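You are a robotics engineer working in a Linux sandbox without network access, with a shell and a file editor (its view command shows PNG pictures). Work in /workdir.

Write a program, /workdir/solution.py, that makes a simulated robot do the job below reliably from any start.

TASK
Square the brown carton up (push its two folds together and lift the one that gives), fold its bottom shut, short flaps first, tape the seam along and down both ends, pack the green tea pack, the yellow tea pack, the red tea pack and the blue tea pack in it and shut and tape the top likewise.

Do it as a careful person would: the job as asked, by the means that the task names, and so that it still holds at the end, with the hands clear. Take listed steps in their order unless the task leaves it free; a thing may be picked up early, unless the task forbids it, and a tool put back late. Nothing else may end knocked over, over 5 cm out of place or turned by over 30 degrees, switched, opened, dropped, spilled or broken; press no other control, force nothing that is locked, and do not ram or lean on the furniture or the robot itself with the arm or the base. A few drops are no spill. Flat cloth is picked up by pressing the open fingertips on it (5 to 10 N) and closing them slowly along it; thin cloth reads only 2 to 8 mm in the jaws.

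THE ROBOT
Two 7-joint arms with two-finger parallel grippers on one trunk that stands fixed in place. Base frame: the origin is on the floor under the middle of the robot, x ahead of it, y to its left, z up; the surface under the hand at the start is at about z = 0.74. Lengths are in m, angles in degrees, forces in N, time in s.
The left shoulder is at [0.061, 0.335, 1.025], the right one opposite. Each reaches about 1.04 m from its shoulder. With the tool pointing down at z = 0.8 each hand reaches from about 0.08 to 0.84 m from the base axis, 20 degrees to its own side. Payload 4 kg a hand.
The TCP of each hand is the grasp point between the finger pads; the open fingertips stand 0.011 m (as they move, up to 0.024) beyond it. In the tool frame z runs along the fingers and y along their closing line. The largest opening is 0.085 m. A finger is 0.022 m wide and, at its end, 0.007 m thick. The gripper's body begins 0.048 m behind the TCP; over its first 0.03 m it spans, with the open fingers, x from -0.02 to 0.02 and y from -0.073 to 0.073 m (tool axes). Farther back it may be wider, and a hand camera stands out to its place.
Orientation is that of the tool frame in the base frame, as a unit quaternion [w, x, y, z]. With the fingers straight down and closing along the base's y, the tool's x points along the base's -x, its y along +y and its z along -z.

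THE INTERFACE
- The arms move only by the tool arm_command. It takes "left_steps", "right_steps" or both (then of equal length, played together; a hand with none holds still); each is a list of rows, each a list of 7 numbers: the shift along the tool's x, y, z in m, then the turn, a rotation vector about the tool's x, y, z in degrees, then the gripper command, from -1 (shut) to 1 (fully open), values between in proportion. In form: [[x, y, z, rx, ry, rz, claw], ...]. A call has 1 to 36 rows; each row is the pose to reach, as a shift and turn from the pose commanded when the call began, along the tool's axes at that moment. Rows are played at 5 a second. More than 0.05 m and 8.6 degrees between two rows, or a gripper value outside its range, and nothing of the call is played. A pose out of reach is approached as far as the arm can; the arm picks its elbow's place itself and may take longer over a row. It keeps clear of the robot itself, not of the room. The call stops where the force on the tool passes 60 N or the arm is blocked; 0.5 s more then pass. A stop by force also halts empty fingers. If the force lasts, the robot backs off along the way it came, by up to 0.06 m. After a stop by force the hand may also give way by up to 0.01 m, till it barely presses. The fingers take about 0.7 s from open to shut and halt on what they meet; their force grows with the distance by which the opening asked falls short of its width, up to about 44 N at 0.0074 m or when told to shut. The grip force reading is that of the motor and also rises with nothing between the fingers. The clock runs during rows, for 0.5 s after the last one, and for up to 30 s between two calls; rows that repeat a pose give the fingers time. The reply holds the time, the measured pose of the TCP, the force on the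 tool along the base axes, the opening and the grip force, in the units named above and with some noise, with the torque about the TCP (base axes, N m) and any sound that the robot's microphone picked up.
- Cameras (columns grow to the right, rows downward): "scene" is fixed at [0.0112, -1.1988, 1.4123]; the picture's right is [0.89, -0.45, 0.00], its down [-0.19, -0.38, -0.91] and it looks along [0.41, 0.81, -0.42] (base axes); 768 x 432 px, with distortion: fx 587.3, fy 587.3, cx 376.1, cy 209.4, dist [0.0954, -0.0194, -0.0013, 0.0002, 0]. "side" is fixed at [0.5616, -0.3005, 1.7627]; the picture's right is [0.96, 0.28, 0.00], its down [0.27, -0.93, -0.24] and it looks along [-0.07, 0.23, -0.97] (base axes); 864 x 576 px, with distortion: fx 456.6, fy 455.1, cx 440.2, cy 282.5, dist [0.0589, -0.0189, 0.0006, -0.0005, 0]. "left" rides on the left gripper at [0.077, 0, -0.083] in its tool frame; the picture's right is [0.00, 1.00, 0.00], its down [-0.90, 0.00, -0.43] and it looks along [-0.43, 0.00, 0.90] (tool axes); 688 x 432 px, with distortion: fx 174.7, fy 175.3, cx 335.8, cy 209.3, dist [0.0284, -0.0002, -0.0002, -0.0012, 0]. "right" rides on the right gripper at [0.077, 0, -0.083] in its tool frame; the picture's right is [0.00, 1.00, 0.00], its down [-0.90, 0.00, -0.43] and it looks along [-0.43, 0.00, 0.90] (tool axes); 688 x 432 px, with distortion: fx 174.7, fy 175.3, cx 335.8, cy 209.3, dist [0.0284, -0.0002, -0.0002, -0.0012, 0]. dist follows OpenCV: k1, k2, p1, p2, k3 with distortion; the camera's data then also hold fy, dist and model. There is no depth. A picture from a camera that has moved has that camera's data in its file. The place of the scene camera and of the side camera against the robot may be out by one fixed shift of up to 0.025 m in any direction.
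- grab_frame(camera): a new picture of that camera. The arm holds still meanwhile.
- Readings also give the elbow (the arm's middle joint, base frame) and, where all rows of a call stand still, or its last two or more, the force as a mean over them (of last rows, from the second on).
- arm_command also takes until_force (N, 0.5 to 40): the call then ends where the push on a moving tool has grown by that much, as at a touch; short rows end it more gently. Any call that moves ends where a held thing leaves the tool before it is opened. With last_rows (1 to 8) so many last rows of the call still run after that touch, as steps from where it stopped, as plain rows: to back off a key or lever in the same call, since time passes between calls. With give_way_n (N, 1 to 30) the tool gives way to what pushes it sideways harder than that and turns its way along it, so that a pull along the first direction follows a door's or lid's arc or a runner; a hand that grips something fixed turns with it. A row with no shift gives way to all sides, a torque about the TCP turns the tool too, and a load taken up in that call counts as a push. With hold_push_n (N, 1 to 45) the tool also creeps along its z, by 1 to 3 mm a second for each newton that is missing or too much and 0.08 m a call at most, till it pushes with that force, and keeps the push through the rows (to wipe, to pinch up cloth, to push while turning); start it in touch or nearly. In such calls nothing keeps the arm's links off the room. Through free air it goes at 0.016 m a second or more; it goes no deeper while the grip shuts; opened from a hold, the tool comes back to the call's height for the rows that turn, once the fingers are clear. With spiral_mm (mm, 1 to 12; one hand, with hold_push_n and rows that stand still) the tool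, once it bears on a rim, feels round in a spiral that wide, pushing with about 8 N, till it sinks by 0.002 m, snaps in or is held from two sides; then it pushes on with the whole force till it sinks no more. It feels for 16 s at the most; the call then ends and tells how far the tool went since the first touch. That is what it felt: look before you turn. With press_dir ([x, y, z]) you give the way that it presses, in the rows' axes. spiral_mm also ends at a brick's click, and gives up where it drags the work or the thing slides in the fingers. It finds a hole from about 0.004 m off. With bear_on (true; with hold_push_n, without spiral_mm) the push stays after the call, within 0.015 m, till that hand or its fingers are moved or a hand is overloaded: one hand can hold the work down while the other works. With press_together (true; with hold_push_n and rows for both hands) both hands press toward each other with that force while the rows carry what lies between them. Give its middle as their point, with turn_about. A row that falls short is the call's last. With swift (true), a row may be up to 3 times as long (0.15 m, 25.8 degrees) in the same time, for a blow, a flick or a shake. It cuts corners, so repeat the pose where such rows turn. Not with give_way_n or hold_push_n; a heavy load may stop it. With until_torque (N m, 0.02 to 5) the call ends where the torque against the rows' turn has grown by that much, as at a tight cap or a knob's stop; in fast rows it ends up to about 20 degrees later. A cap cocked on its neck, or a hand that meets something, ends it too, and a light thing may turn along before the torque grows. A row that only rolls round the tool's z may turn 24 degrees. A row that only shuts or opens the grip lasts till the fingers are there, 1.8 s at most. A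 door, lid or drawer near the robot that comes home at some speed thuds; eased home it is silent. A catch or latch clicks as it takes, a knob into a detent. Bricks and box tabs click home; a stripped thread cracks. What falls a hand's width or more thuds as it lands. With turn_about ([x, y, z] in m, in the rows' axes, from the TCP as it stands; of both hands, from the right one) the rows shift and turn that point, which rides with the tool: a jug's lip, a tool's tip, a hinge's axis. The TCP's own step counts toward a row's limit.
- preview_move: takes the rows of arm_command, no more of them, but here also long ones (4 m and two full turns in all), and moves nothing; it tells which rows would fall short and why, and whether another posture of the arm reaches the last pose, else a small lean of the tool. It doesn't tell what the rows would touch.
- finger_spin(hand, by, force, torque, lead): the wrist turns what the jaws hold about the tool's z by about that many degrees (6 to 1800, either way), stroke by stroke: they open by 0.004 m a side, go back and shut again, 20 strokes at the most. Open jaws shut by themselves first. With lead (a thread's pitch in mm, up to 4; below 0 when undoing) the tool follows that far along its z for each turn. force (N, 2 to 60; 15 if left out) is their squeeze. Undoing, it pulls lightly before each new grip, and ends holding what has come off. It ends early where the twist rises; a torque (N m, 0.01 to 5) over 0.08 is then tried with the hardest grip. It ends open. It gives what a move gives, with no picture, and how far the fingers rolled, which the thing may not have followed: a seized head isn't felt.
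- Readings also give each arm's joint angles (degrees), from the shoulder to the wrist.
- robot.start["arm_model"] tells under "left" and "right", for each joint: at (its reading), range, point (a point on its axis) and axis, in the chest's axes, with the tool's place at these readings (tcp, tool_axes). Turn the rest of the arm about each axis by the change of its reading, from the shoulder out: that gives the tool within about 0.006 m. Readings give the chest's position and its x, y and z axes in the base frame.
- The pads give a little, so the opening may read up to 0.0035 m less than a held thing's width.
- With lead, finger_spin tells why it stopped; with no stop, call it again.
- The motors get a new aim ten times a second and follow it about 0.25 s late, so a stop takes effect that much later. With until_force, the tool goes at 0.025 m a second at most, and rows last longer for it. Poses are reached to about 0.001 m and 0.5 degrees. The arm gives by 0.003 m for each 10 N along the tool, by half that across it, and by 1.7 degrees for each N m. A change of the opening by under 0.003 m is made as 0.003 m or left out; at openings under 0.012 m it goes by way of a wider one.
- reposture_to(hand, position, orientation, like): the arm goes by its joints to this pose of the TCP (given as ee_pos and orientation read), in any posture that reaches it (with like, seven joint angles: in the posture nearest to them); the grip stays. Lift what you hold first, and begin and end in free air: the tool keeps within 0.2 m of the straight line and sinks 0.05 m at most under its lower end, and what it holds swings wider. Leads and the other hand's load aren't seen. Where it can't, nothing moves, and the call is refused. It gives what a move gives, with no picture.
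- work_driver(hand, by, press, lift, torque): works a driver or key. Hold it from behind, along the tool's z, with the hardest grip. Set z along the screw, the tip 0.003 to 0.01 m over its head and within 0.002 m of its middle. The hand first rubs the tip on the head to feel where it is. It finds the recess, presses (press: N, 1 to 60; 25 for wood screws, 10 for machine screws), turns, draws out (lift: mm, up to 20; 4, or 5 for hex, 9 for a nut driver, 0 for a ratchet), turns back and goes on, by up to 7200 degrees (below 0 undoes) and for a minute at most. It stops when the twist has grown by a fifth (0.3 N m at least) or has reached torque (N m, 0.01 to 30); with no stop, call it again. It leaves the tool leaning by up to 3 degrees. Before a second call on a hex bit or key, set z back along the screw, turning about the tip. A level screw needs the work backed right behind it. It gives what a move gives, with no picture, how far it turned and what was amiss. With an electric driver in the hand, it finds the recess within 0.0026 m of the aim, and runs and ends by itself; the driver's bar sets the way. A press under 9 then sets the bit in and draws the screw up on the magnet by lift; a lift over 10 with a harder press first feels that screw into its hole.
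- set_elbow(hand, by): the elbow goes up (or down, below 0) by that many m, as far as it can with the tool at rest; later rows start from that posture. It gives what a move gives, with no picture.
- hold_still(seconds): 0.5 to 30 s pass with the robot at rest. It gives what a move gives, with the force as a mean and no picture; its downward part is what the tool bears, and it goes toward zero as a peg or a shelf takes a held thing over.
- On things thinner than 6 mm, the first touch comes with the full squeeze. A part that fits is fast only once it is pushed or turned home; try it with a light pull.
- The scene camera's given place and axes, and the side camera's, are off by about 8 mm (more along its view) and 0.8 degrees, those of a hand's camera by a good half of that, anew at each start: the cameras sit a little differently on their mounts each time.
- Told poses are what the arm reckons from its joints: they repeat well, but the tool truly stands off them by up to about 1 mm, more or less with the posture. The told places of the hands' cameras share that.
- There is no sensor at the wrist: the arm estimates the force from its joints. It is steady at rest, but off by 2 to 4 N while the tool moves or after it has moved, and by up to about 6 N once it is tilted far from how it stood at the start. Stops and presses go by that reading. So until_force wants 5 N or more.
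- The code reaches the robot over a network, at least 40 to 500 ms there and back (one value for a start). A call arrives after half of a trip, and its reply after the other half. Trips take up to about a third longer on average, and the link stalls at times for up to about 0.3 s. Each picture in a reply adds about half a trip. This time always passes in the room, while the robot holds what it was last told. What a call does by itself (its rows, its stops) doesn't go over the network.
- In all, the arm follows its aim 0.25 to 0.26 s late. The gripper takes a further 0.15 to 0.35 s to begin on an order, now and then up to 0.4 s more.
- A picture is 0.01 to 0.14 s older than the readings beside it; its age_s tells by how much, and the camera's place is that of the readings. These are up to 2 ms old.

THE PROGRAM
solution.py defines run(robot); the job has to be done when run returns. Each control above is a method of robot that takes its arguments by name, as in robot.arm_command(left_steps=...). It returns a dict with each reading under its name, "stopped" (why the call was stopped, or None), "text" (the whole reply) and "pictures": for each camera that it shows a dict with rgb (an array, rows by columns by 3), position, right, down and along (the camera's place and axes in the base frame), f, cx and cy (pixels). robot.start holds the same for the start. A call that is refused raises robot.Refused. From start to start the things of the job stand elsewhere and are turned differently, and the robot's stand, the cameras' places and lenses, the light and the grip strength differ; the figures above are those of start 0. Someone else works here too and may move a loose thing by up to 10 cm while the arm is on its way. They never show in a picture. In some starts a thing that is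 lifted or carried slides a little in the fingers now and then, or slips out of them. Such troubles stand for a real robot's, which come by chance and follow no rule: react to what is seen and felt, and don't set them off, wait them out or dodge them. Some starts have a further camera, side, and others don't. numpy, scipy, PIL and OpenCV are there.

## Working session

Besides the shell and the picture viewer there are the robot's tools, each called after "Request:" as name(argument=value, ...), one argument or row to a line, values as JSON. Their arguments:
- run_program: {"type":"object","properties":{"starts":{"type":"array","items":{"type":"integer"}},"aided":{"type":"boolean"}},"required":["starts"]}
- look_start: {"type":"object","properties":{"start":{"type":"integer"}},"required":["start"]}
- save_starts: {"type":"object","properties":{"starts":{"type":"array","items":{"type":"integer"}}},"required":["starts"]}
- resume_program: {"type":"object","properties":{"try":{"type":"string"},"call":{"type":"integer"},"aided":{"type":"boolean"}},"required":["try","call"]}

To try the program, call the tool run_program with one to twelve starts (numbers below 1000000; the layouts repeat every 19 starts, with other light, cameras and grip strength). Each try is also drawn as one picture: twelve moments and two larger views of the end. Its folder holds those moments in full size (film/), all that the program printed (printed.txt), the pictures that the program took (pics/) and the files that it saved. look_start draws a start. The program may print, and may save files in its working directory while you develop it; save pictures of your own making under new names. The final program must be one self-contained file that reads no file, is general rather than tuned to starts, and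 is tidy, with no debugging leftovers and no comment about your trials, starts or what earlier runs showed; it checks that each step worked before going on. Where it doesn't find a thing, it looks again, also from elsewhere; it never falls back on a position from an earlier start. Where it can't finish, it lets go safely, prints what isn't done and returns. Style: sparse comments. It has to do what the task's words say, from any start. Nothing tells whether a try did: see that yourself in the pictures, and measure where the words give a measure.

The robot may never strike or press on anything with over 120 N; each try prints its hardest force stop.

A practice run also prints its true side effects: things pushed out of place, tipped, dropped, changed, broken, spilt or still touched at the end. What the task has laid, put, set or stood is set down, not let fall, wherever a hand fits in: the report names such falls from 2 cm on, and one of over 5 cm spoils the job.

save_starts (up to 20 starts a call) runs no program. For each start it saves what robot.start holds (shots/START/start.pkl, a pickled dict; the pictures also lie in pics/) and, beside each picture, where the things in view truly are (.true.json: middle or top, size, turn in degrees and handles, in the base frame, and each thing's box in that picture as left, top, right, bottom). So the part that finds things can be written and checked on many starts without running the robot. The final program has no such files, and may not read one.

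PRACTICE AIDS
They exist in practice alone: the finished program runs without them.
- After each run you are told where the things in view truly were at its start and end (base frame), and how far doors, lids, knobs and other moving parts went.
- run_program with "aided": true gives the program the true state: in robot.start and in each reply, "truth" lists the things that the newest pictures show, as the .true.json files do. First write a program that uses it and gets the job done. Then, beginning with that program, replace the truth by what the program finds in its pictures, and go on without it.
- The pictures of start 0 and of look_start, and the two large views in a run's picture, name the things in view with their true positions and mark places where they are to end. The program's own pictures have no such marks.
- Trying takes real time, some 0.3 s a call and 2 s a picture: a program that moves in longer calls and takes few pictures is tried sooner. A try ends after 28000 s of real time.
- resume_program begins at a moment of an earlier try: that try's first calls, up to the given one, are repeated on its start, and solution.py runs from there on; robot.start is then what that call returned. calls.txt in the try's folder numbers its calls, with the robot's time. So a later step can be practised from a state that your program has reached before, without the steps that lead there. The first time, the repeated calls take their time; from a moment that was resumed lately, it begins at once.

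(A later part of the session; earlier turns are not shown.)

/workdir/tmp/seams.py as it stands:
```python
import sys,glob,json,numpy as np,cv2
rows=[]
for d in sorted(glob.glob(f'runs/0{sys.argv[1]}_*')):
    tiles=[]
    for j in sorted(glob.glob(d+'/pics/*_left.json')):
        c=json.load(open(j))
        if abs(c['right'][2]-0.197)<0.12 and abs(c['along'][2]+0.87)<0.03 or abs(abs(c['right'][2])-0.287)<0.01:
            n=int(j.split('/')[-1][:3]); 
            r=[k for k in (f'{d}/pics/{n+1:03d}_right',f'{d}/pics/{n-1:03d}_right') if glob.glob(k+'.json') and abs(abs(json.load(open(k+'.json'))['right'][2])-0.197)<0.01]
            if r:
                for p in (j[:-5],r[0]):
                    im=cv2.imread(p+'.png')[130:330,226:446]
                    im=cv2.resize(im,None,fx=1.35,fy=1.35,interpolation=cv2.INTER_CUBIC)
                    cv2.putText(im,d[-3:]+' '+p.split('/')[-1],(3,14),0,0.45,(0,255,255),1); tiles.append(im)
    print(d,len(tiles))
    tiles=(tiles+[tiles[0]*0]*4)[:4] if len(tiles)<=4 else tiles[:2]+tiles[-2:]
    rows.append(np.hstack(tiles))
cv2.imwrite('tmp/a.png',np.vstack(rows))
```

Request:
run_program(
  starts=[152,153,154,155,156,157],
)

```text
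start 152: the program ran to its end; ended at 763 s after 376 calls; force stops 0; side effects: none; picture: runs/081_start152/film.png
truly, at the start (base frame, m): brown carton middle [0.527, -0.166, 0.742], turned -83.0 degrees; tea pack middle [0.366, -0.013, 0.78], turned 149.0 degrees; brown carton inside top [0.483, -0.171, 0.813], turned -83.0 degrees; tea pack middle [0.356, 0.114, 0.78], turned -166.0 degrees; tea pack middle [0.501, 0.018, 0.78], turned -63.0 degrees; tea pack middle [0.626, 0.01, 0.78], turned -125.0 degrees; brown carton back bottom flap middle [0.458, -0.315, 0.751], turned to 0.0 degrees (shut 90.0, open 0.0); brown carton back wall middle [0.544, -0.305, 0.751], turned to 178.0 degrees (shut 90.0, open 0.0); brown carton front bottom flap middle [0.441, -0.176, 0.742], turned to 0.0 degrees (shut 90.0, open 0.0); brown carton left bottom flap middle [0.442, -0.145, 0.748], turned to 0.0 degrees (shut 90.0, open 0.0); brown carton left wall middle [0.524, -0.136, 0.748], turned to 2.0 degrees (shut 90.0, open 0.0); brown carton right bottom flap middle [0.465, -0.344, 0.744], turned to -0.0 degrees (shut 90.0, open 0.0); brown carton right wall middle [0.547, -0.335, 0.744], turned to 2.0 degrees (shut 90.0, open 0.0); brown carton back top flap middle [0.629, -0.294, 0.751], turned to 0.0 degrees (shut 90.0, open 0.0); brown carton front top flap middle [0.613, -0.155, 0.742], turned to 0.0 degrees (shut 90.0, open 0.0); brown carton left top flap middle [0.605, -0.126, 0.748], turned to 0.0 degrees (shut 90.0, open 0.0)
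truly, at the end (base frame, m): brown carton middle [0.452, -0.268, 0.792], turned -151.0 degrees; tea pack middle [0.479, -0.207, 0.787], turned 29.0 degrees; brown carton inside top [0.418, -0.205, 0.748], turned -151.0 degrees; tea pack middle [0.392, -0.256, 0.787], turned -152.0 degrees; tea pack middle [0.448, -0.151, 0.787], turned 29.0 degrees; tea pack middle [0.361, -0.198, 0.787], turned 29.0 degrees; brown carton left top flap middle [0.476, -0.173, 0.839], turned to 90.0 degrees (shut 90.0, open 0.0); brown carton right top flap middle [0.36, -0.237, 0.839], turned to 90.0 degrees (shut 90.0, open 0.0); brown carton back top flap middle [0.4, -0.173, 0.843], turned to 90.3 degrees (shut 90.0, open 0.0); brown carton front top flap middle [0.435, -0.236, 0.843], turned to 90.3 degrees (shut 90.0, open 0.0); brown carton right wall middle [0.328, -0.254, 0.792], turned to 89.9 degrees (shut 90.0, open 0.0); brown carton left wall middle [0.507, -0.156, 0.792], turned to 89.9 degrees (shut 90.0, open 0.0); brown carton back wall middle [0.383, -0.142, 0.792], turned to 90.1 degrees (shut 90.0, open 0.0); brown carton left bottom flap middle [0.476, -0.173, 0.745], turned to 89.7 degrees (shut 90.0, open 0.0); brown carton back bottom flap middle [0.4, -0.173, 0.742], turned to 90.0 degrees (shut 90.0, open 0.0); brown carton front bottom flap middle [0.435, -0.236, 0.742], turned to 90.0 degrees (shut 90.0, open 0.0)
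truly, parts that move: brown carton back bottom flap turns from 90 (shut) to 0 (open) degrees: 0 at the start, 0 to 90.3 on the way, 90 at the end; brown carton back wall turns from 90 (shut) to 0 (open) degrees: 178 at the start, 45 to 178 on the way, 90.1 at the end; brown carton front bottom flap turns from 90 (shut) to 0 (open) degrees: 0 at the start, -0.4 to 90.4 on the way, 90 at the end; brown carton left bottom flap turns from 90 (shut) to 0 (open) degrees: 0 at the start, 0 to 90 on the way, 89.7 at the end; brown carton left wall turns from 90 (shut) to 0 (open) degrees: 2 at the start, 2 to 135 on the way, 89.9 at the end; brown carton right bottom flap turns from 90 (shut) to 0 (open) degrees: -0 at the start, -0 to 90 on the way, 89.7 at the end; brown carton right wall turns from 90 (shut) to 0 (open) degrees: 2 at the start, 2 to 135 on the way, 89.9 at the end; brown carton back top flap turns from 90 (shut) to 0 (open) degrees: 0 at the start, -0.4 to 90.4 on the way, 90.3 at the end
The carton is packed and taped.

start 153: the program ran to its end; ended at 686 s after 360 calls; force stops 0; side effects: none; picture: runs/081_start153/film.png
truly, at the start (base frame, m): brown carton middle [0.535, -0.214, 0.742], turned -98.0 degrees; tea pack middle [0.434, -0.024, 0.78], turned -58.0 degrees; brown carton inside top [0.49, -0.208, 0.813], turned -98.0 degrees; tea pack middle [0.413, 0.08, 0.78], turned -121.0 degrees; tea pack middle [0.553, -0.009, 0.78], turned 153.0 degrees; tea pack middle [0.554, 0.093, 0.78], turned 49.0 degrees; brown carton left bottom flap middle [0.457, -0.173, 0.748], turned to 0.0 degrees (shut 90.0, open 0.0); brown carton front bottom flap middle [0.449, -0.203, 0.742], turned to 0.0 degrees (shut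 90.0, open 0.0); brown carton left wall middle [0.539, -0.184, 0.748], turned to 2.0 degrees (shut 90.0, open 0.0); brown carton back bottom flap middle [0.43, -0.341, 0.751], turned to 0.0 degrees (shut 90.0, open 0.0); brown carton back wall middle [0.516, -0.353, 0.751], turned to 178.0 degrees (shut 90.0, open 0.0); brown carton right bottom flap middle [0.43, -0.372, 0.744], turned to -0.0 degrees (shut 90.0, open 0.0); brown carton left top flap middle [0.62, -0.195, 0.748], turned to 0.0 degrees (shut 90.0, open 0.0); brown carton front top flap middle [0.62, -0.226, 0.742], turned to 0.0 degrees (shut 90.0, open 0.0); brown carton back top flap middle [0.602, -0.364, 0.751], turned to 0.0 degrees (shut 90.0, open 0.0)
truly, at the end (base frame, m): brown carton middle [0.515, -0.282, 0.792], turned -163.0 degrees; tea pack middle [0.553, -0.227, 0.787], turned -163.0 degrees; brown carton inside top [0.493, -0.214, 0.748], turned -163.0 degrees; tea pack middle [0.457, -0.257, 0.787], turned -164.0 degrees; tea pack middle [0.534, -0.166, 0.787], turned 17.0 degrees; tea pack middle [0.438, -0.196, 0.787], turned -163.0 degrees; brown carton left top flap middle [0.557, -0.194, 0.839], turned to 90.0 degrees (shut 90.0, open 0.0); brown carton right top flap middle [0.43, -0.233, 0.839], turned to 90.0 degrees (shut 90.0, open 0.0); brown carton back top flap middle [0.483, -0.179, 0.843], turned to 90.3 degrees (shut 90.0, open 0.0); brown carton front top flap middle [0.504, -0.248, 0.843], turned to 90.3 degrees (shut 90.0, open 0.0); brown carton left wall middle [0.591, -0.183, 0.792], turned to 89.9 degrees (shut 90.0, open 0.0); brown carton right wall middle [0.396, -0.244, 0.792], turned to 89.9 degrees (shut 90.0, open 0.0); brown carton back wall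 middle [0.472, -0.145, 0.792], turned to 90.1 degrees (shut 90.0, open 0.0); brown carton left bottom flap middle [0.557, -0.194, 0.745], turned to 89.7 degrees (shut 90.0, open 0.0); carton leaflet middle [0.804, -0.121, 0.873], turned -71.0 degrees; brown carton back bottom flap middle [0.483, -0.179, 0.742], turned to 90.0 degrees (shut 90.0, open 0.0)
truly, parts that move: brown carton left bottom flap turns from 90 (shut) to 0 (open) degrees: 0 at the start, 0 to 90 on the way, 89.7 at the end; brown carton front bottom flap turns from 90 (shut) to 0 (open) degrees: 0 at the start, -0.3 to 90.3 on the way, 90 at the end; brown carton left wall turns from 90 (shut) to 0 (open) degrees: 2 at the start, 2 to 135 on the way, 89.9 at the end; brown carton back bottom flap turns from 90 (shut) to 0 (open) degrees: 0 at the start, 0 to 90.3 on the way, 90 at the end; brown carton back wall turns from 90 (shut) to 0 (open) degrees: 178 at the start, 45 to 178 on the way, 90.1 at the end; brown carton right bottom flap turns from 90 (shut) to 0 (open) degrees: -0 at the start, -0 to 90 on the way, 89.7 at the end; brown carton left top flap turns from 90 (shut) to 0 (open) degrees: 0 at the start, -3.7 to 90 on the way, 90 at the end; brown carton front top flap turns from 90 (shut) to 0 (open) degrees: 0 at the start, -0.5 to 90.3 on the way, 90.3 at the end
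The carton is packed and taped.

start 154: the program ran to its end; ended at 800 s after 411 calls; force stops 0; side effects: none; picture: runs/081_start154/film.png
truly, at the start (base frame, m): brown carton middle [0.506, -0.21, 0.742], turned -109.0 degrees; tea pack middle [0.45, 0.047, 0.78], turned -92.0 degrees; brown carton inside top [0.464, -0.195, 0.814], turned -109.0 degrees; tea pack middle [0.428, 0.142, 0.78], turned 43.0 degrees; tea pack middle [0.615, 0.017, 0.78], turned -89.0 degrees; tea pack middle [0.557, 0.148, 0.78], turned -167.0 degrees; brown carton back wall middle [0.461, -0.342, 0.751], turned to 178.0 degrees (shut 90.0, open 0.0); brown carton back bottom flap middle [0.379, -0.314, 0.751], turned to 0.0 degrees (shut 90.0, open 0.0); brown carton back top flap middle [0.542, -0.37, 0.751], turned to 0.0 degrees (shut 90.0, open 0.0); brown carton right bottom flap middle [0.373, -0.344, 0.744], turned to -0.0 degrees (shut 90.0, open 0.0); brown carton left wall middle [0.515, -0.181, 0.748], turned to 2.0 degrees (shut 90.0, open 0.0); brown carton front bottom flap middle [0.424, -0.182, 0.742], turned to -0.0 degrees (shut 90.0, open 0.0); brown carton left bottom flap middle [0.437, -0.154, 0.748], turned to 0.0 degrees (shut 90.0, open 0.0); brown carton front top flap middle [0.588, -0.237, 0.742], turned to -0.0 degrees (shut 90.0, open 0.0); brown carton left top flap middle [0.594, -0.208, 0.748], turned to 0.0 degrees (shut 90.0, open 0.0); red tape gun middle [0.663, -0.535, 0.769], turned 18.0 degrees
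truly, at the end (base frame, m): brown carton middle [0.474, -0.265, 0.792], turned -155.0 degrees; tea pack middle [0.505, -0.205, 0.787], turned -154.0 degrees; brown carton inside top [0.444, -0.2, 0.748], turned -155.0 degrees; tea pack middle [0.415, -0.248, 0.787], turned 25.0 degrees; tea pack middle [0.478, -0.148, 0.787], turned 25.0 degrees; tea pack middle [0.389, -0.194, 0.787], turned 25.0 degrees; brown carton left top flap middle [0.504, -0.172, 0.839], turned to 90.0 degrees (shut 90.0, open 0.0); brown carton right top flap middle [0.384, -0.228, 0.839], turned to 90.0 degrees (shut 90.0, open 0.0); brown carton back top flap middle [0.428, -0.168, 0.843], turned to 90.3 degrees (shut 90.0, open 0.0); brown carton front top flap middle [0.459, -0.233, 0.843], turned to 90.3 degrees (shut 90.0, open 0.0); brown carton right wall middle [0.351, -0.243, 0.792], turned to 89.9 degrees (shut 90.0, open 0.0); brown carton left wall middle [0.536, -0.157, 0.792], turned to 89.9 degrees (shut 90.0, open 0.0); brown carton back wall middle [0.413, -0.135, 0.792], turned to 90.1 degrees (shut 90.0, open 0.0); brown carton left bottom flap middle [0.504, -0.172, 0.745], turned to 89.7 degrees (shut 90.0, open 0.0); brown carton back bottom flap middle [0.428, -0.168, 0.742], turned to 90.0 degrees (shut 90.0, open 0.0); brown carton front bottom flap middle [0.459, -0.233, 0.742], turned to 90.0 degrees (shut 90.0, open 0.0)
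truly, parts that move: brown carton back wall turns from 90 (shut) to 0 (open) degrees: 178 at the start, 45 to 178 on the way, 90.1 at the end; brown carton back bottom flap turns from 90 (shut) to 0 (open) degrees: 0 at the start, 0 to 90.3 on the way, 90 at the end; brown carton back top flap turns from 90 (shut) to 0 (open) degrees: 0 at the start, -0.3 to 90.4 on the way, 90.3 at the end; brown carton right bottom flap turns from 90 (shut) to 0 (open) degrees: -0 at the start, -0 to 90 on the way, 89.7 at the end; brown carton left wall turns from 90 (shut) to 0 (open) degrees: 2 at the start, 2 to 135 on the way, 89.9 at the end; brown carton front bottom flap turns from 90 (shut) to 0 (open) degrees: -0 at the start, -0.5 to 90.4 on the way, 90 at the end; brown carton left bottom flap turns from 90 (shut) to 0 (open) degrees: 0 at the start, 0 to 90 on the way, 89.7 at the end; brown carton front top flap turns from 90 (shut) to 0 (open) degrees: -0 at the start, -0.8 to 90.3 on the way, 90.3 at the end
stow: the green tea pack is not where it was
The carton is packed and taped.

start 155: the program ran to its end; ended at 722 s after 381 calls; force stops 0; side effects: none; picture: runs/081_start155/film.png
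truly, at the start (base frame, m): brown carton middle [0.536, -0.111, 0.742], turned -84.0 degrees; tea pack middle [0.38, 0.045, 0.78], turned -107.0 degrees; brown carton inside top [0.492, -0.116, 0.814], turned -84.0 degrees; tea pack middle [0.52, 0.156, 0.78], turned -60.0 degrees; tea pack middle [0.515, 0.067, 0.78], turned -6.0 degrees; tea pack middle [0.685, 0.135, 0.78], turned -105.0 degrees; brown carton back bottom flap middle [0.464, -0.259, 0.751], turned to 0.0 degrees (shut 90.0, open 0.0); brown carton front bottom flap middle [0.45, -0.12, 0.742], turned to -0.0 degrees (shut 90.0, open 0.0); brown carton left bottom flap middle [0.451, -0.089, 0.748], turned to 0.0 degrees (shut 90.0, open 0.0); brown carton right bottom flap middle [0.471, -0.288, 0.744], turned to -0.0 degrees (shut 90.0, open 0.0); brown carton back wall middle [0.55, -0.25, 0.751], turned to 178.0 degrees (shut 90.0, open 0.0); brown carton left wall middle [0.533, -0.081, 0.748], turned to 2.0 degrees (shut 90.0, open 0.0); brown carton right wall middle [0.553, -0.281, 0.744], turned to 2.0 degrees (shut 90.0, open 0.0); brown carton back top flap middle [0.636, -0.242, 0.751], turned to 0.0 degrees (shut 90.0, open 0.0); brown carton left top flap middle [0.615, -0.073, 0.748], turned to 0.0 degrees (shut 90.0, open 0.0); brown carton front top flap middle [0.622, -0.103, 0.742], turned to -0.0 degrees (shut 90.0, open 0.0)
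truly, at the end (base frame, m): brown carton middle [0.475, -0.266, 0.792], turned -154.0 degrees; tea pack middle [0.505, -0.206, 0.787], turned -153.0 degrees; brown carton inside top [0.443, -0.201, 0.748], turned -154.0 degrees; tea pack middle [0.415, -0.25, 0.787], turned 26.0 degrees; tea pack middle [0.477, -0.148, 0.787], turned -154.0 degrees; tea pack middle [0.388, -0.194, 0.787], turned 26.0 degrees; brown carton left top flap middle [0.503, -0.172, 0.839], turned to 90.0 degrees (shut 90.0, open 0.0); brown carton right top flap middle [0.384, -0.23, 0.839], turned to 90.0 degrees (shut 90.0, open 0.0); brown carton back top flap middle [0.427, -0.168, 0.843], turned to 90.3 degrees (shut 90.0, open 0.0); brown carton front top flap middle [0.459, -0.233, 0.843], turned to 90.3 degrees (shut 90.0, open 0.0); brown carton right wall middle [0.352, -0.245, 0.792], turned to 89.9 degrees (shut 90.0, open 0.0); brown carton left wall middle [0.535, -0.156, 0.792], turned to 89.9 degrees (shut 90.0, open 0.0); brown carton back wall middle [0.412, -0.136, 0.792], turned to 90.1 degrees (shut 90.0, open 0.0); brown carton left bottom flap middle [0.503, -0.172, 0.745], turned to 89.7 degrees (shut 90.0, open 0.0); brown carton back bottom flap middle [0.427, -0.168, 0.742], turned to 90.0 degrees (shut 90.0, open 0.0); brown carton front bottom flap middle [0.459, -0.233, 0.742], turned to 90.0 degrees (shut 90.0, open 0.0)
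truly, parts that move: brown carton back bottom flap turns from 90 (shut) to 0 (open) degrees: 0 at the start, 0 to 90.3 on the way, 90 at the end; brown carton front bottom flap turns from 90 (shut) to 0 (open) degrees: -0 at the start, -0.2 to 90.3 on the way, 90 at the end; brown carton left bottom flap turns from 90 (shut) to 0 (open) degrees: 0 at the start, 0 to 90 on the way, 89.7 at the end; brown carton right bottom flap turns from 90 (shut) to 0 (open) degrees: -0 at the start, -0 to 90 on the way, 89.7 at the end; brown carton back wall turns from 90 (shut) to 0 (open) degrees: 178 at the start, 45 to 178 on the way, 90.1 at the end; brown carton left wall turns from 90 (shut) to 0 (open) degrees: 2 at the start, 2 to 135 on the way, 89.9 at the end; brown carton right wall turns from 90 (shut) to 0 (open) degrees: 2 at the start, 2 to 135 on the way, 89.9 at the end; brown carton back top flap turns from 90 (shut) to 0 (open) degrees: 0 at the start, -0.7 to 90.3 on the way, 90.3 at the end
The carton is packed and taped.

start 156: the program ran to its end; ended at 837 s after 439 calls; force stops 0; side effects: none; picture: runs/081_start156/film.png
truly, at the start (base frame, m): brown carton middle [0.486, -0.102, 0.742], turned -72.0 degrees; tea pack middle [0.525, 0.117, 0.78], turned 69.0 degrees; brown carton inside top [0.444, -0.115, 0.813], turned -72.0 degrees; tea pack middle [0.464, 0.214, 0.78], turned -102.0 degrees; tea pack middle [0.431, 0.081, 0.78], turned -73.0 degrees; tea pack middle [0.744, 0.189, 0.78], turned -65.0 degrees; brown carton back bottom flap middle [0.446, -0.261, 0.751], turned to 0.0 degrees (shut 90.0, open 0.0); brown carton front bottom flap middle [0.404, -0.128, 0.742], turned to 0.0 degrees (shut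 90.0, open 0.0); brown carton left bottom flap middle [0.398, -0.098, 0.748], turned to 0.0 degrees (shut 90.0, open 0.0); brown carton back wall middle [0.528, -0.235, 0.751], turned to 178.0 degrees (shut 90.0, open 0.0); brown carton left wall middle [0.477, -0.073, 0.748], turned to 2.0 degrees (shut 90.0, open 0.0); brown carton back top flap middle [0.611, -0.209, 0.751], turned to 0.0 degrees (shut 90.0, open 0.0); brown carton left top flap middle [0.556, -0.048, 0.748], turned to 0.0 degrees (shut 90.0, open 0.0); brown carton front top flap middle [0.568, -0.076, 0.742], turned to 0.0 degrees (shut 90.0, open 0.0)
truly, at the end (base frame, m): brown carton middle [0.516, -0.269, 0.792], turned -162.0 degrees; tea pack middle [0.553, -0.214, 0.787], turned 18.0 degrees; brown carton inside top [0.494, -0.2, 0.748], turned -162.0 degrees; tea pack middle [0.458, -0.243, 0.787], turned -163.0 degrees; tea pack middle [0.534, -0.152, 0.787], turned 17.0 degrees; tea pack middle [0.439, -0.183, 0.787], turned 18.0 degrees; brown carton left top flap middle [0.557, -0.18, 0.839], turned to 90.0 degrees (shut 90.0, open 0.0); brown carton right top flap middle [0.431, -0.221, 0.839], turned to 90.0 degrees (shut 90.0, open 0.0); brown carton back top flap middle [0.483, -0.166, 0.843], turned to 90.3 degrees (shut 90.0, open 0.0); brown carton front top flap middle [0.505, -0.235, 0.843], turned to 90.3 degrees (shut 90.0, open 0.0); brown carton left wall middle [0.591, -0.169, 0.792], turned to 90.0 degrees (shut 90.0, open 0.0); brown carton right wall middle [0.397, -0.231, 0.792], turned to 90.0 degrees (shut 90.0, open 0.0); brown carton back wall middle [0.472, -0.132, 0.792], turned to 90.0 degrees (shut 90.0, open 0.0); brown carton left bottom flap middle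 [0.557, -0.18, 0.745], turned to 89.7 degrees (shut 90.0, open 0.0); carton leaflet middle [0.809, -0.147, 0.873], turned -83.0 degrees; brown carton back bottom flap middle [0.483, -0.166, 0.742], turned to 90.0 degrees (shut 90.0, open 0.0)
truly, parts that move: brown carton back bottom flap turns from 90 (shut) to 0 (open) degrees: 0 at the start, 0 to 90.3 on the way, 90 at the end; brown carton front bottom flap turns from 90 (shut) to 0 (open) degrees: 0 at the start, -0.3 to 90.3 on the way, 90 at the end; brown carton left bottom flap turns from 90 (shut) to 0 (open) degrees: 0 at the start, 0 to 90 on the way, 89.7 at the end; brown carton back wall turns from 90 (shut) to 0 (open) degrees: 178 at the start, 45 to 178 on the way, 90 at the end; brown carton left wall turns from 90 (shut) to 0 (open) degrees: 2 at the start, 2 to 135 on the way, 90 at the end; brown carton back top flap turns from 90 (shut) to 0 (open) degrees: 0 at the start, -0.6 to 90.3 on the way, 90.3 at the end; brown carton left top flap turns from 90 (shut) to 0 (open) degrees: 0 at the start, -4.1 to 90 on the way, 90 at the end; brown carton front top flap turns from 90 (shut) to 0 (open) degrees: 0 at the start, -0.2 to 90.3 on the way, 90.3 at the end
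stow: the blue tea pack is not where it was
The carton is packed and taped.

start 157: the program ran to its end; ended at 1235 s after 557 calls; force stops 0; side effects: none; picture: runs/081_start157/film.png
truly, at the start (base frame, m): brown carton middle [0.502, -0.097, 0.742], turned -72.0 degrees; tea pack middle [0.699, 0.226, 0.78], turned 80.0 degrees; brown carton inside top [0.459, -0.111, 0.814], turned -72.0 degrees; tea pack middle [0.715, 0.12, 0.78], turned -53.0 degrees; tea pack middle [0.537, 0.082, 0.78], turned -58.0 degrees; tea pack middle [0.628, 0.119, 0.78], turned -90.0 degrees; brown carton back wall middle [0.546, -0.229, 0.751], turned to 178.0 degrees (shut 90.0, open 0.0); brown carton left wall middle [0.492, -0.068, 0.748], turned to 2.0 degrees (shut 90.0, open 0.0); brown carton back top flap middle [0.628, -0.202, 0.751], turned to 0.0 degrees (shut 90.0, open 0.0); brown carton back bottom flap middle [0.464, -0.257, 0.751], turned to 0.0 degrees (shut 90.0, open 0.0); brown carton front top flap middle [0.584, -0.069, 0.742], turned to -0.0 degrees (shut 90.0, open 0.0); brown carton left top flap middle [0.571, -0.042, 0.748], turned to 0.0 degrees (shut 90.0, open 0.0); brown carton right wall middle [0.555, -0.258, 0.744], turned to 2.0 degrees (shut 90.0, open 0.0); brown carton front bottom flap middle [0.42, -0.124, 0.742], turned to -0.0 degrees (shut 90.0, open 0.0); brown carton left bottom flap middle [0.414, -0.094, 0.748], turned to 0.0 degrees (shut 90.0, open 0.0); brown carton right top flap middle [0.634, -0.232, 0.744], turned to -0.0 degrees (shut 90.0, open 0.0)
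truly, at the end (base frame, m): brown carton middle [0.515, -0.269, 0.792], turned -162.0 degrees; tea pack middle [0.554, -0.216, 0.787], turned -161.0 degrees; brown carton inside top [0.493, -0.201, 0.748], turned -162.0 degrees; tea pack middle [0.458, -0.245, 0.787], turned 19.0 degrees; tea pack middle [0.532, -0.153, 0.787], turned 18.0 degrees; tea pack middle [0.437, -0.184, 0.787], turned 19.0 degrees; brown carton left top flap middle [0.556, -0.18, 0.839], turned to 90.0 degrees (shut 90.0, open 0.0); brown carton right top flap middle [0.43, -0.222, 0.839], turned to 90.0 degrees (shut 90.0, open 0.0); brown carton back top flap middle [0.482, -0.167, 0.843], turned to 90.3 degrees (shut 90.0, open 0.0); brown carton front top flap middle [0.504, -0.235, 0.843], turned to 90.3 degrees (shut 90.0, open 0.0); brown carton right wall middle [0.396, -0.233, 0.792], turned to 89.9 degrees (shut 90.0, open 0.0); brown carton left wall middle [0.59, -0.169, 0.792], turned to 89.9 degrees (shut 90.0, open 0.0); brown carton back wall middle [0.471, -0.133, 0.792], turned to 90.1 degrees (shut 90.0, open 0.0); brown carton left bottom flap middle [0.556, -0.18, 0.745], turned to 89.7 degrees (shut 90.0, open 0.0); brown carton back bottom flap middle [0.482, -0.167, 0.742], turned to 90.0 degrees (shut 90.0, open 0.0); brown carton front bottom flap middle [0.504, -0.235, 0.742], turned to 90.0 degrees (shut 90.0, open 0.0)
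truly, parts that move: brown carton back wall turns from 90 (shut) to 0 (open) degrees: 178 at the start, 45 to 178 on the way, 90.1 at the end; brown carton left wall turns from 90 (shut) to 0 (open) degrees: 2 at the start, 2 to 135 on the way, 89.9 at the end; brown carton back top flap turns from 90 (shut) to 0 (open) degrees: 0 at the start, -0.4 to 90.3 on the way, 90.3 at the end; brown carton back bottom flap turns from 90 (shut) to 0 (open) degrees: 0 at the start, 0 to 90.3 on the way, 90 at the end; brown carton front top flap turns from 90 (shut) to 0 (open) degrees: -0 at the start, -1.2 to 90.3 on the way, 90.3 at the end; brown carton left top flap turns from 90 (shut) to 0 (open) degrees: 0 at the start, -4.3 to 90 on the way, 90 at the end; brown carton right wall turns from 90 (shut) to 0 (open) degrees: 2 at the start, 2 to 135 on the way, 89.9 at the end; brown carton front bottom flap turns from 90 (shut) to 0 (open) degrees: -0 at the start, -0.4 to 90.3 on the way, 90 at the end
stow: the green tea pack slipped out of the fingers
stow: the green tea pack slipped out of the fingers
The carton is packed and taped.
```

```bash
cd /workdir; md5sum solution.py; python3 tmp/seams.py 80; cp tmp/a.png tmp/s80.png; python3 tmp/seams.py 81; cp tmp/a.png tmp/s81.png
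```

```text
3be599515a24954c68814af061a67b2e  solution.py
runs/080_start145 4
runs/080_start147 4
runs/080_start148 4
runs/080_start149 4
runs/080_start150 4
runs/080_start151 4
runs/081_start152 4
runs/081_start153 4
runs/081_start154 4
runs/081_start155 4
runs/081_start156 4
runs/081_start157 4
```

View /workdir/tmp/s80.png

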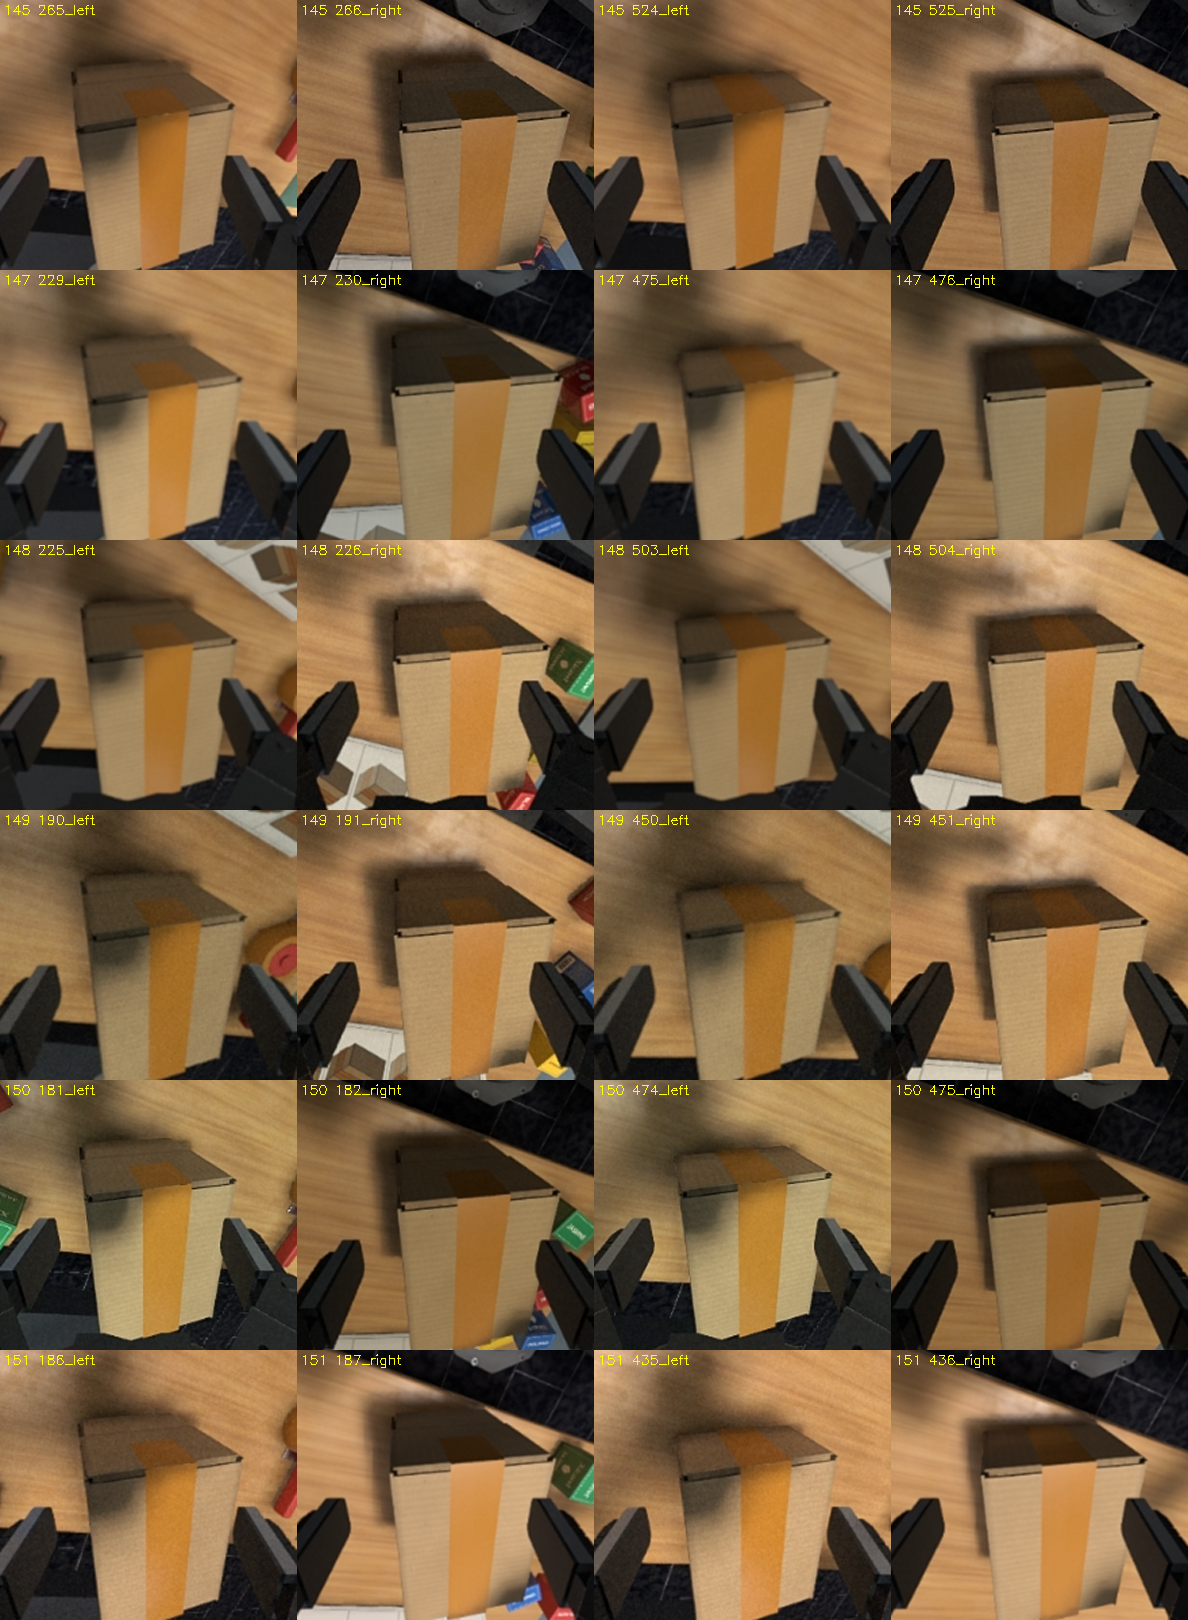

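View /workdir/tmp/s81.png

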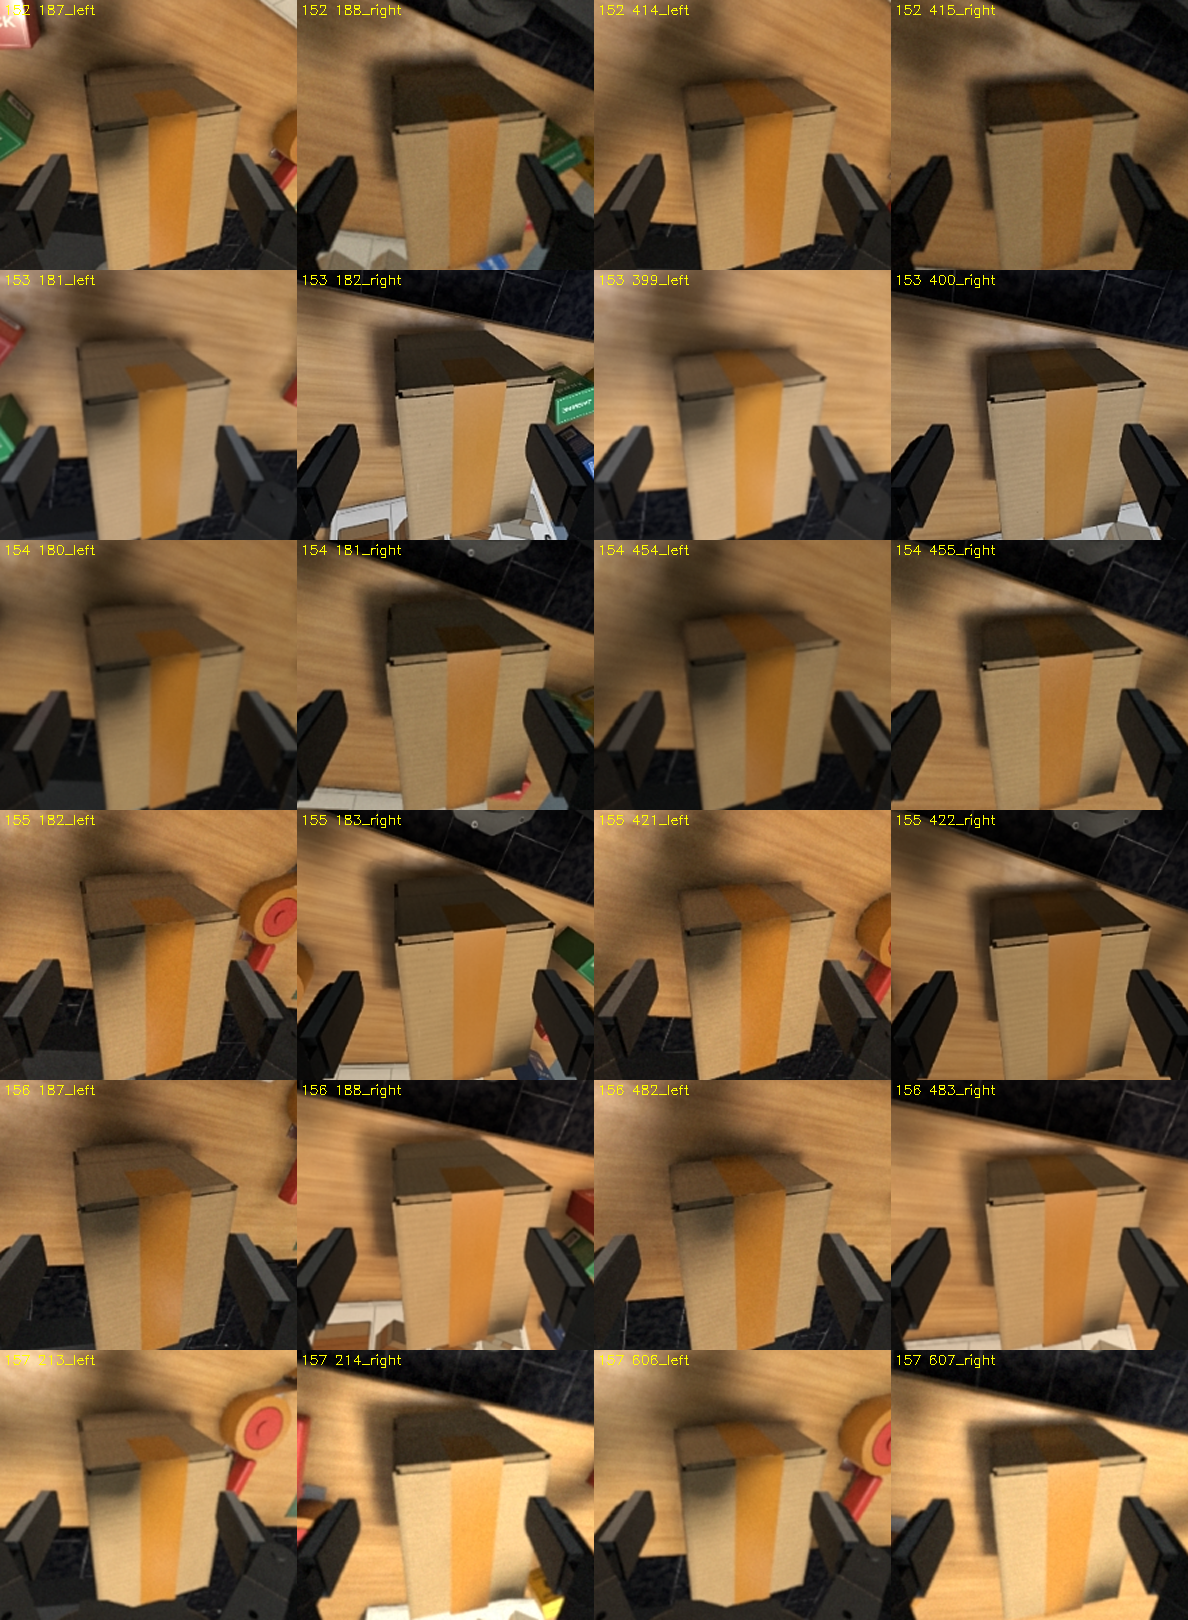

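View /workdir/runs/080_start145/film.png

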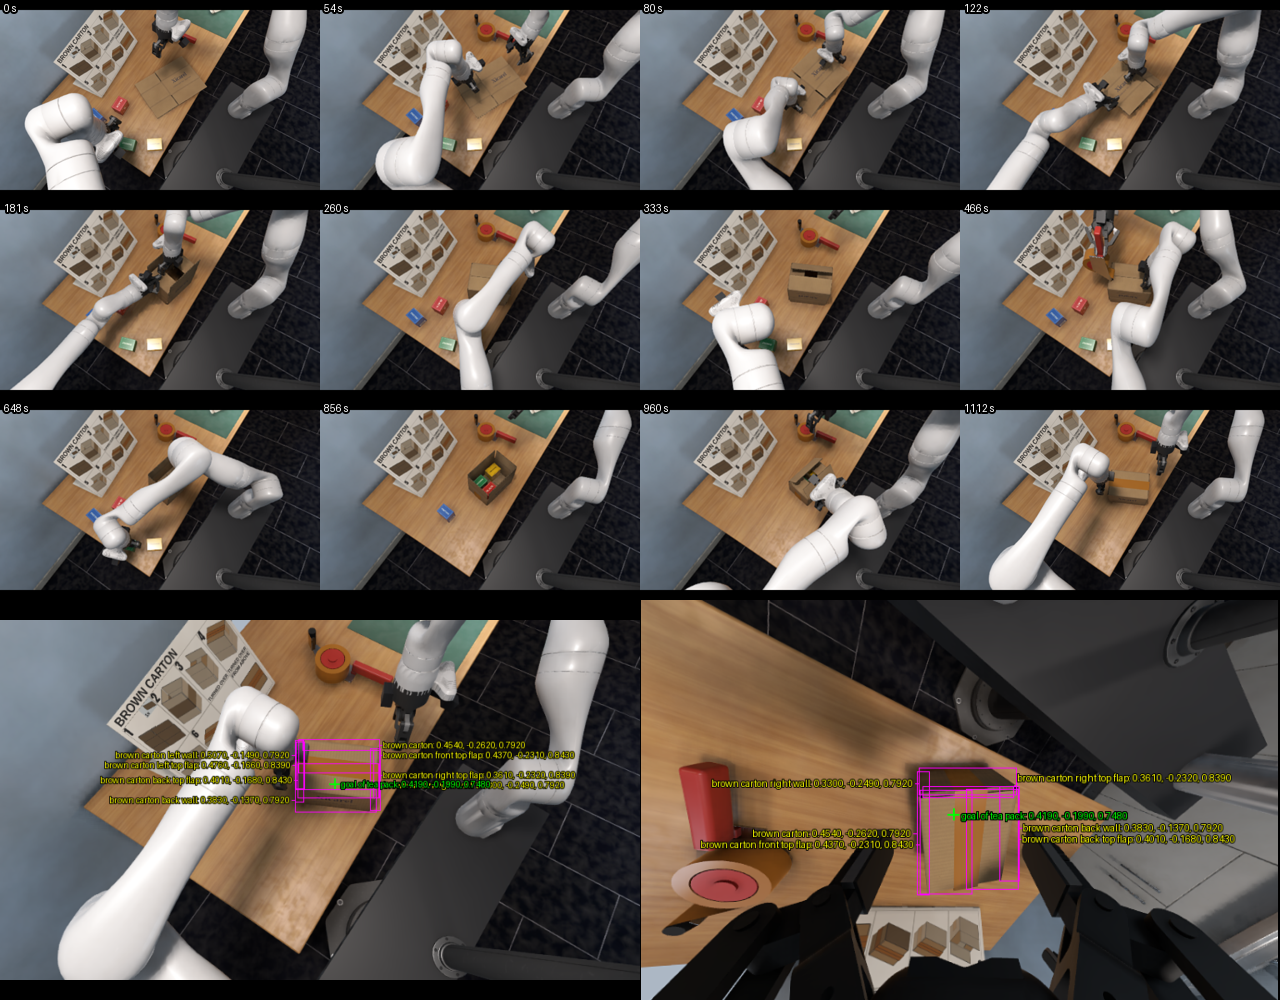

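```bash
cd /workdir && head -22 solution.py; grep -nE "open\(|truth|pickle|DEV|log\(|#" solution.py; grep -n "print(" solution.py; cmp solution.py runs/081_start157/solution.py && echo same
```

```text
"""Sets up a flat carton, tapes its bottom, packs four tea packs in it and tapes its top.

The things are found by fitting their shapes to the pictures of the hand cameras. Each step is chosen from
what was last seen, so a step that fails is looked at and done again.
"""
import collections
import contextlib
import dataclasses
import functools
import itertools
import math
import re

import cv2
import numpy as np
from scipy import ndimage, optimize
from scipy.spatial.transform import Rotation as Rot

L, R = "left", "right"
X, Y, Z = np.eye(3)
SIDES = ((L, -1), (R, 1))
TABLE, OPEN = 0.74, 0.085
345:                # Also told when a push merely ends, so the grip is checked by the steps themselves.
531:            light = np.log(cv2.GaussianBlur(self.rgb.astype(np.float32), (0, 0), 0.6) + 14)
563:# Middle and spread of the hue, and the least saturation.
938:        return math.log(red / blue)
979:        layers = np.dstack([8 * np.log(shot.rgb.mean(2, dtype=np.float32) + 14), 6 * shot.hue(colour)])
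1228:    def room_to_open(self, x, y, yaw):
1237:            lacks = {name: max(0, 0.01 - room) for name, room in self.room_to_open(*usual + step).items()}
1248:        roomy = min(self.room_to_open(box.x, box.y, box.yaw).values()) > 0.002
1418:# The roller's x, y and z by the seam, whose x points away from the robot; the gun's lean; its push along x and z.
1963:        rooms = self.room_to_open(**self.flat_place()) if self.box.wall < 6 else {}
2021:            print(f"{step.__name__}: {trouble}")
2041:    print("Not done: " + ", ".join(job.undone()) if job.undone() else "The carton is packed and taped.")
same
```

```bash
cd /workdir && md5sum solution.py tmp/final_080.py && python3 -m py_compile solution.py && echo compiled && wc -l solution.py
```

```text
3be599515a24954c68814af061a67b2e  solution.py
3be599515a24954c68814af061a67b2e  tmp/final_080.py
compiled
2041 solution.py
```

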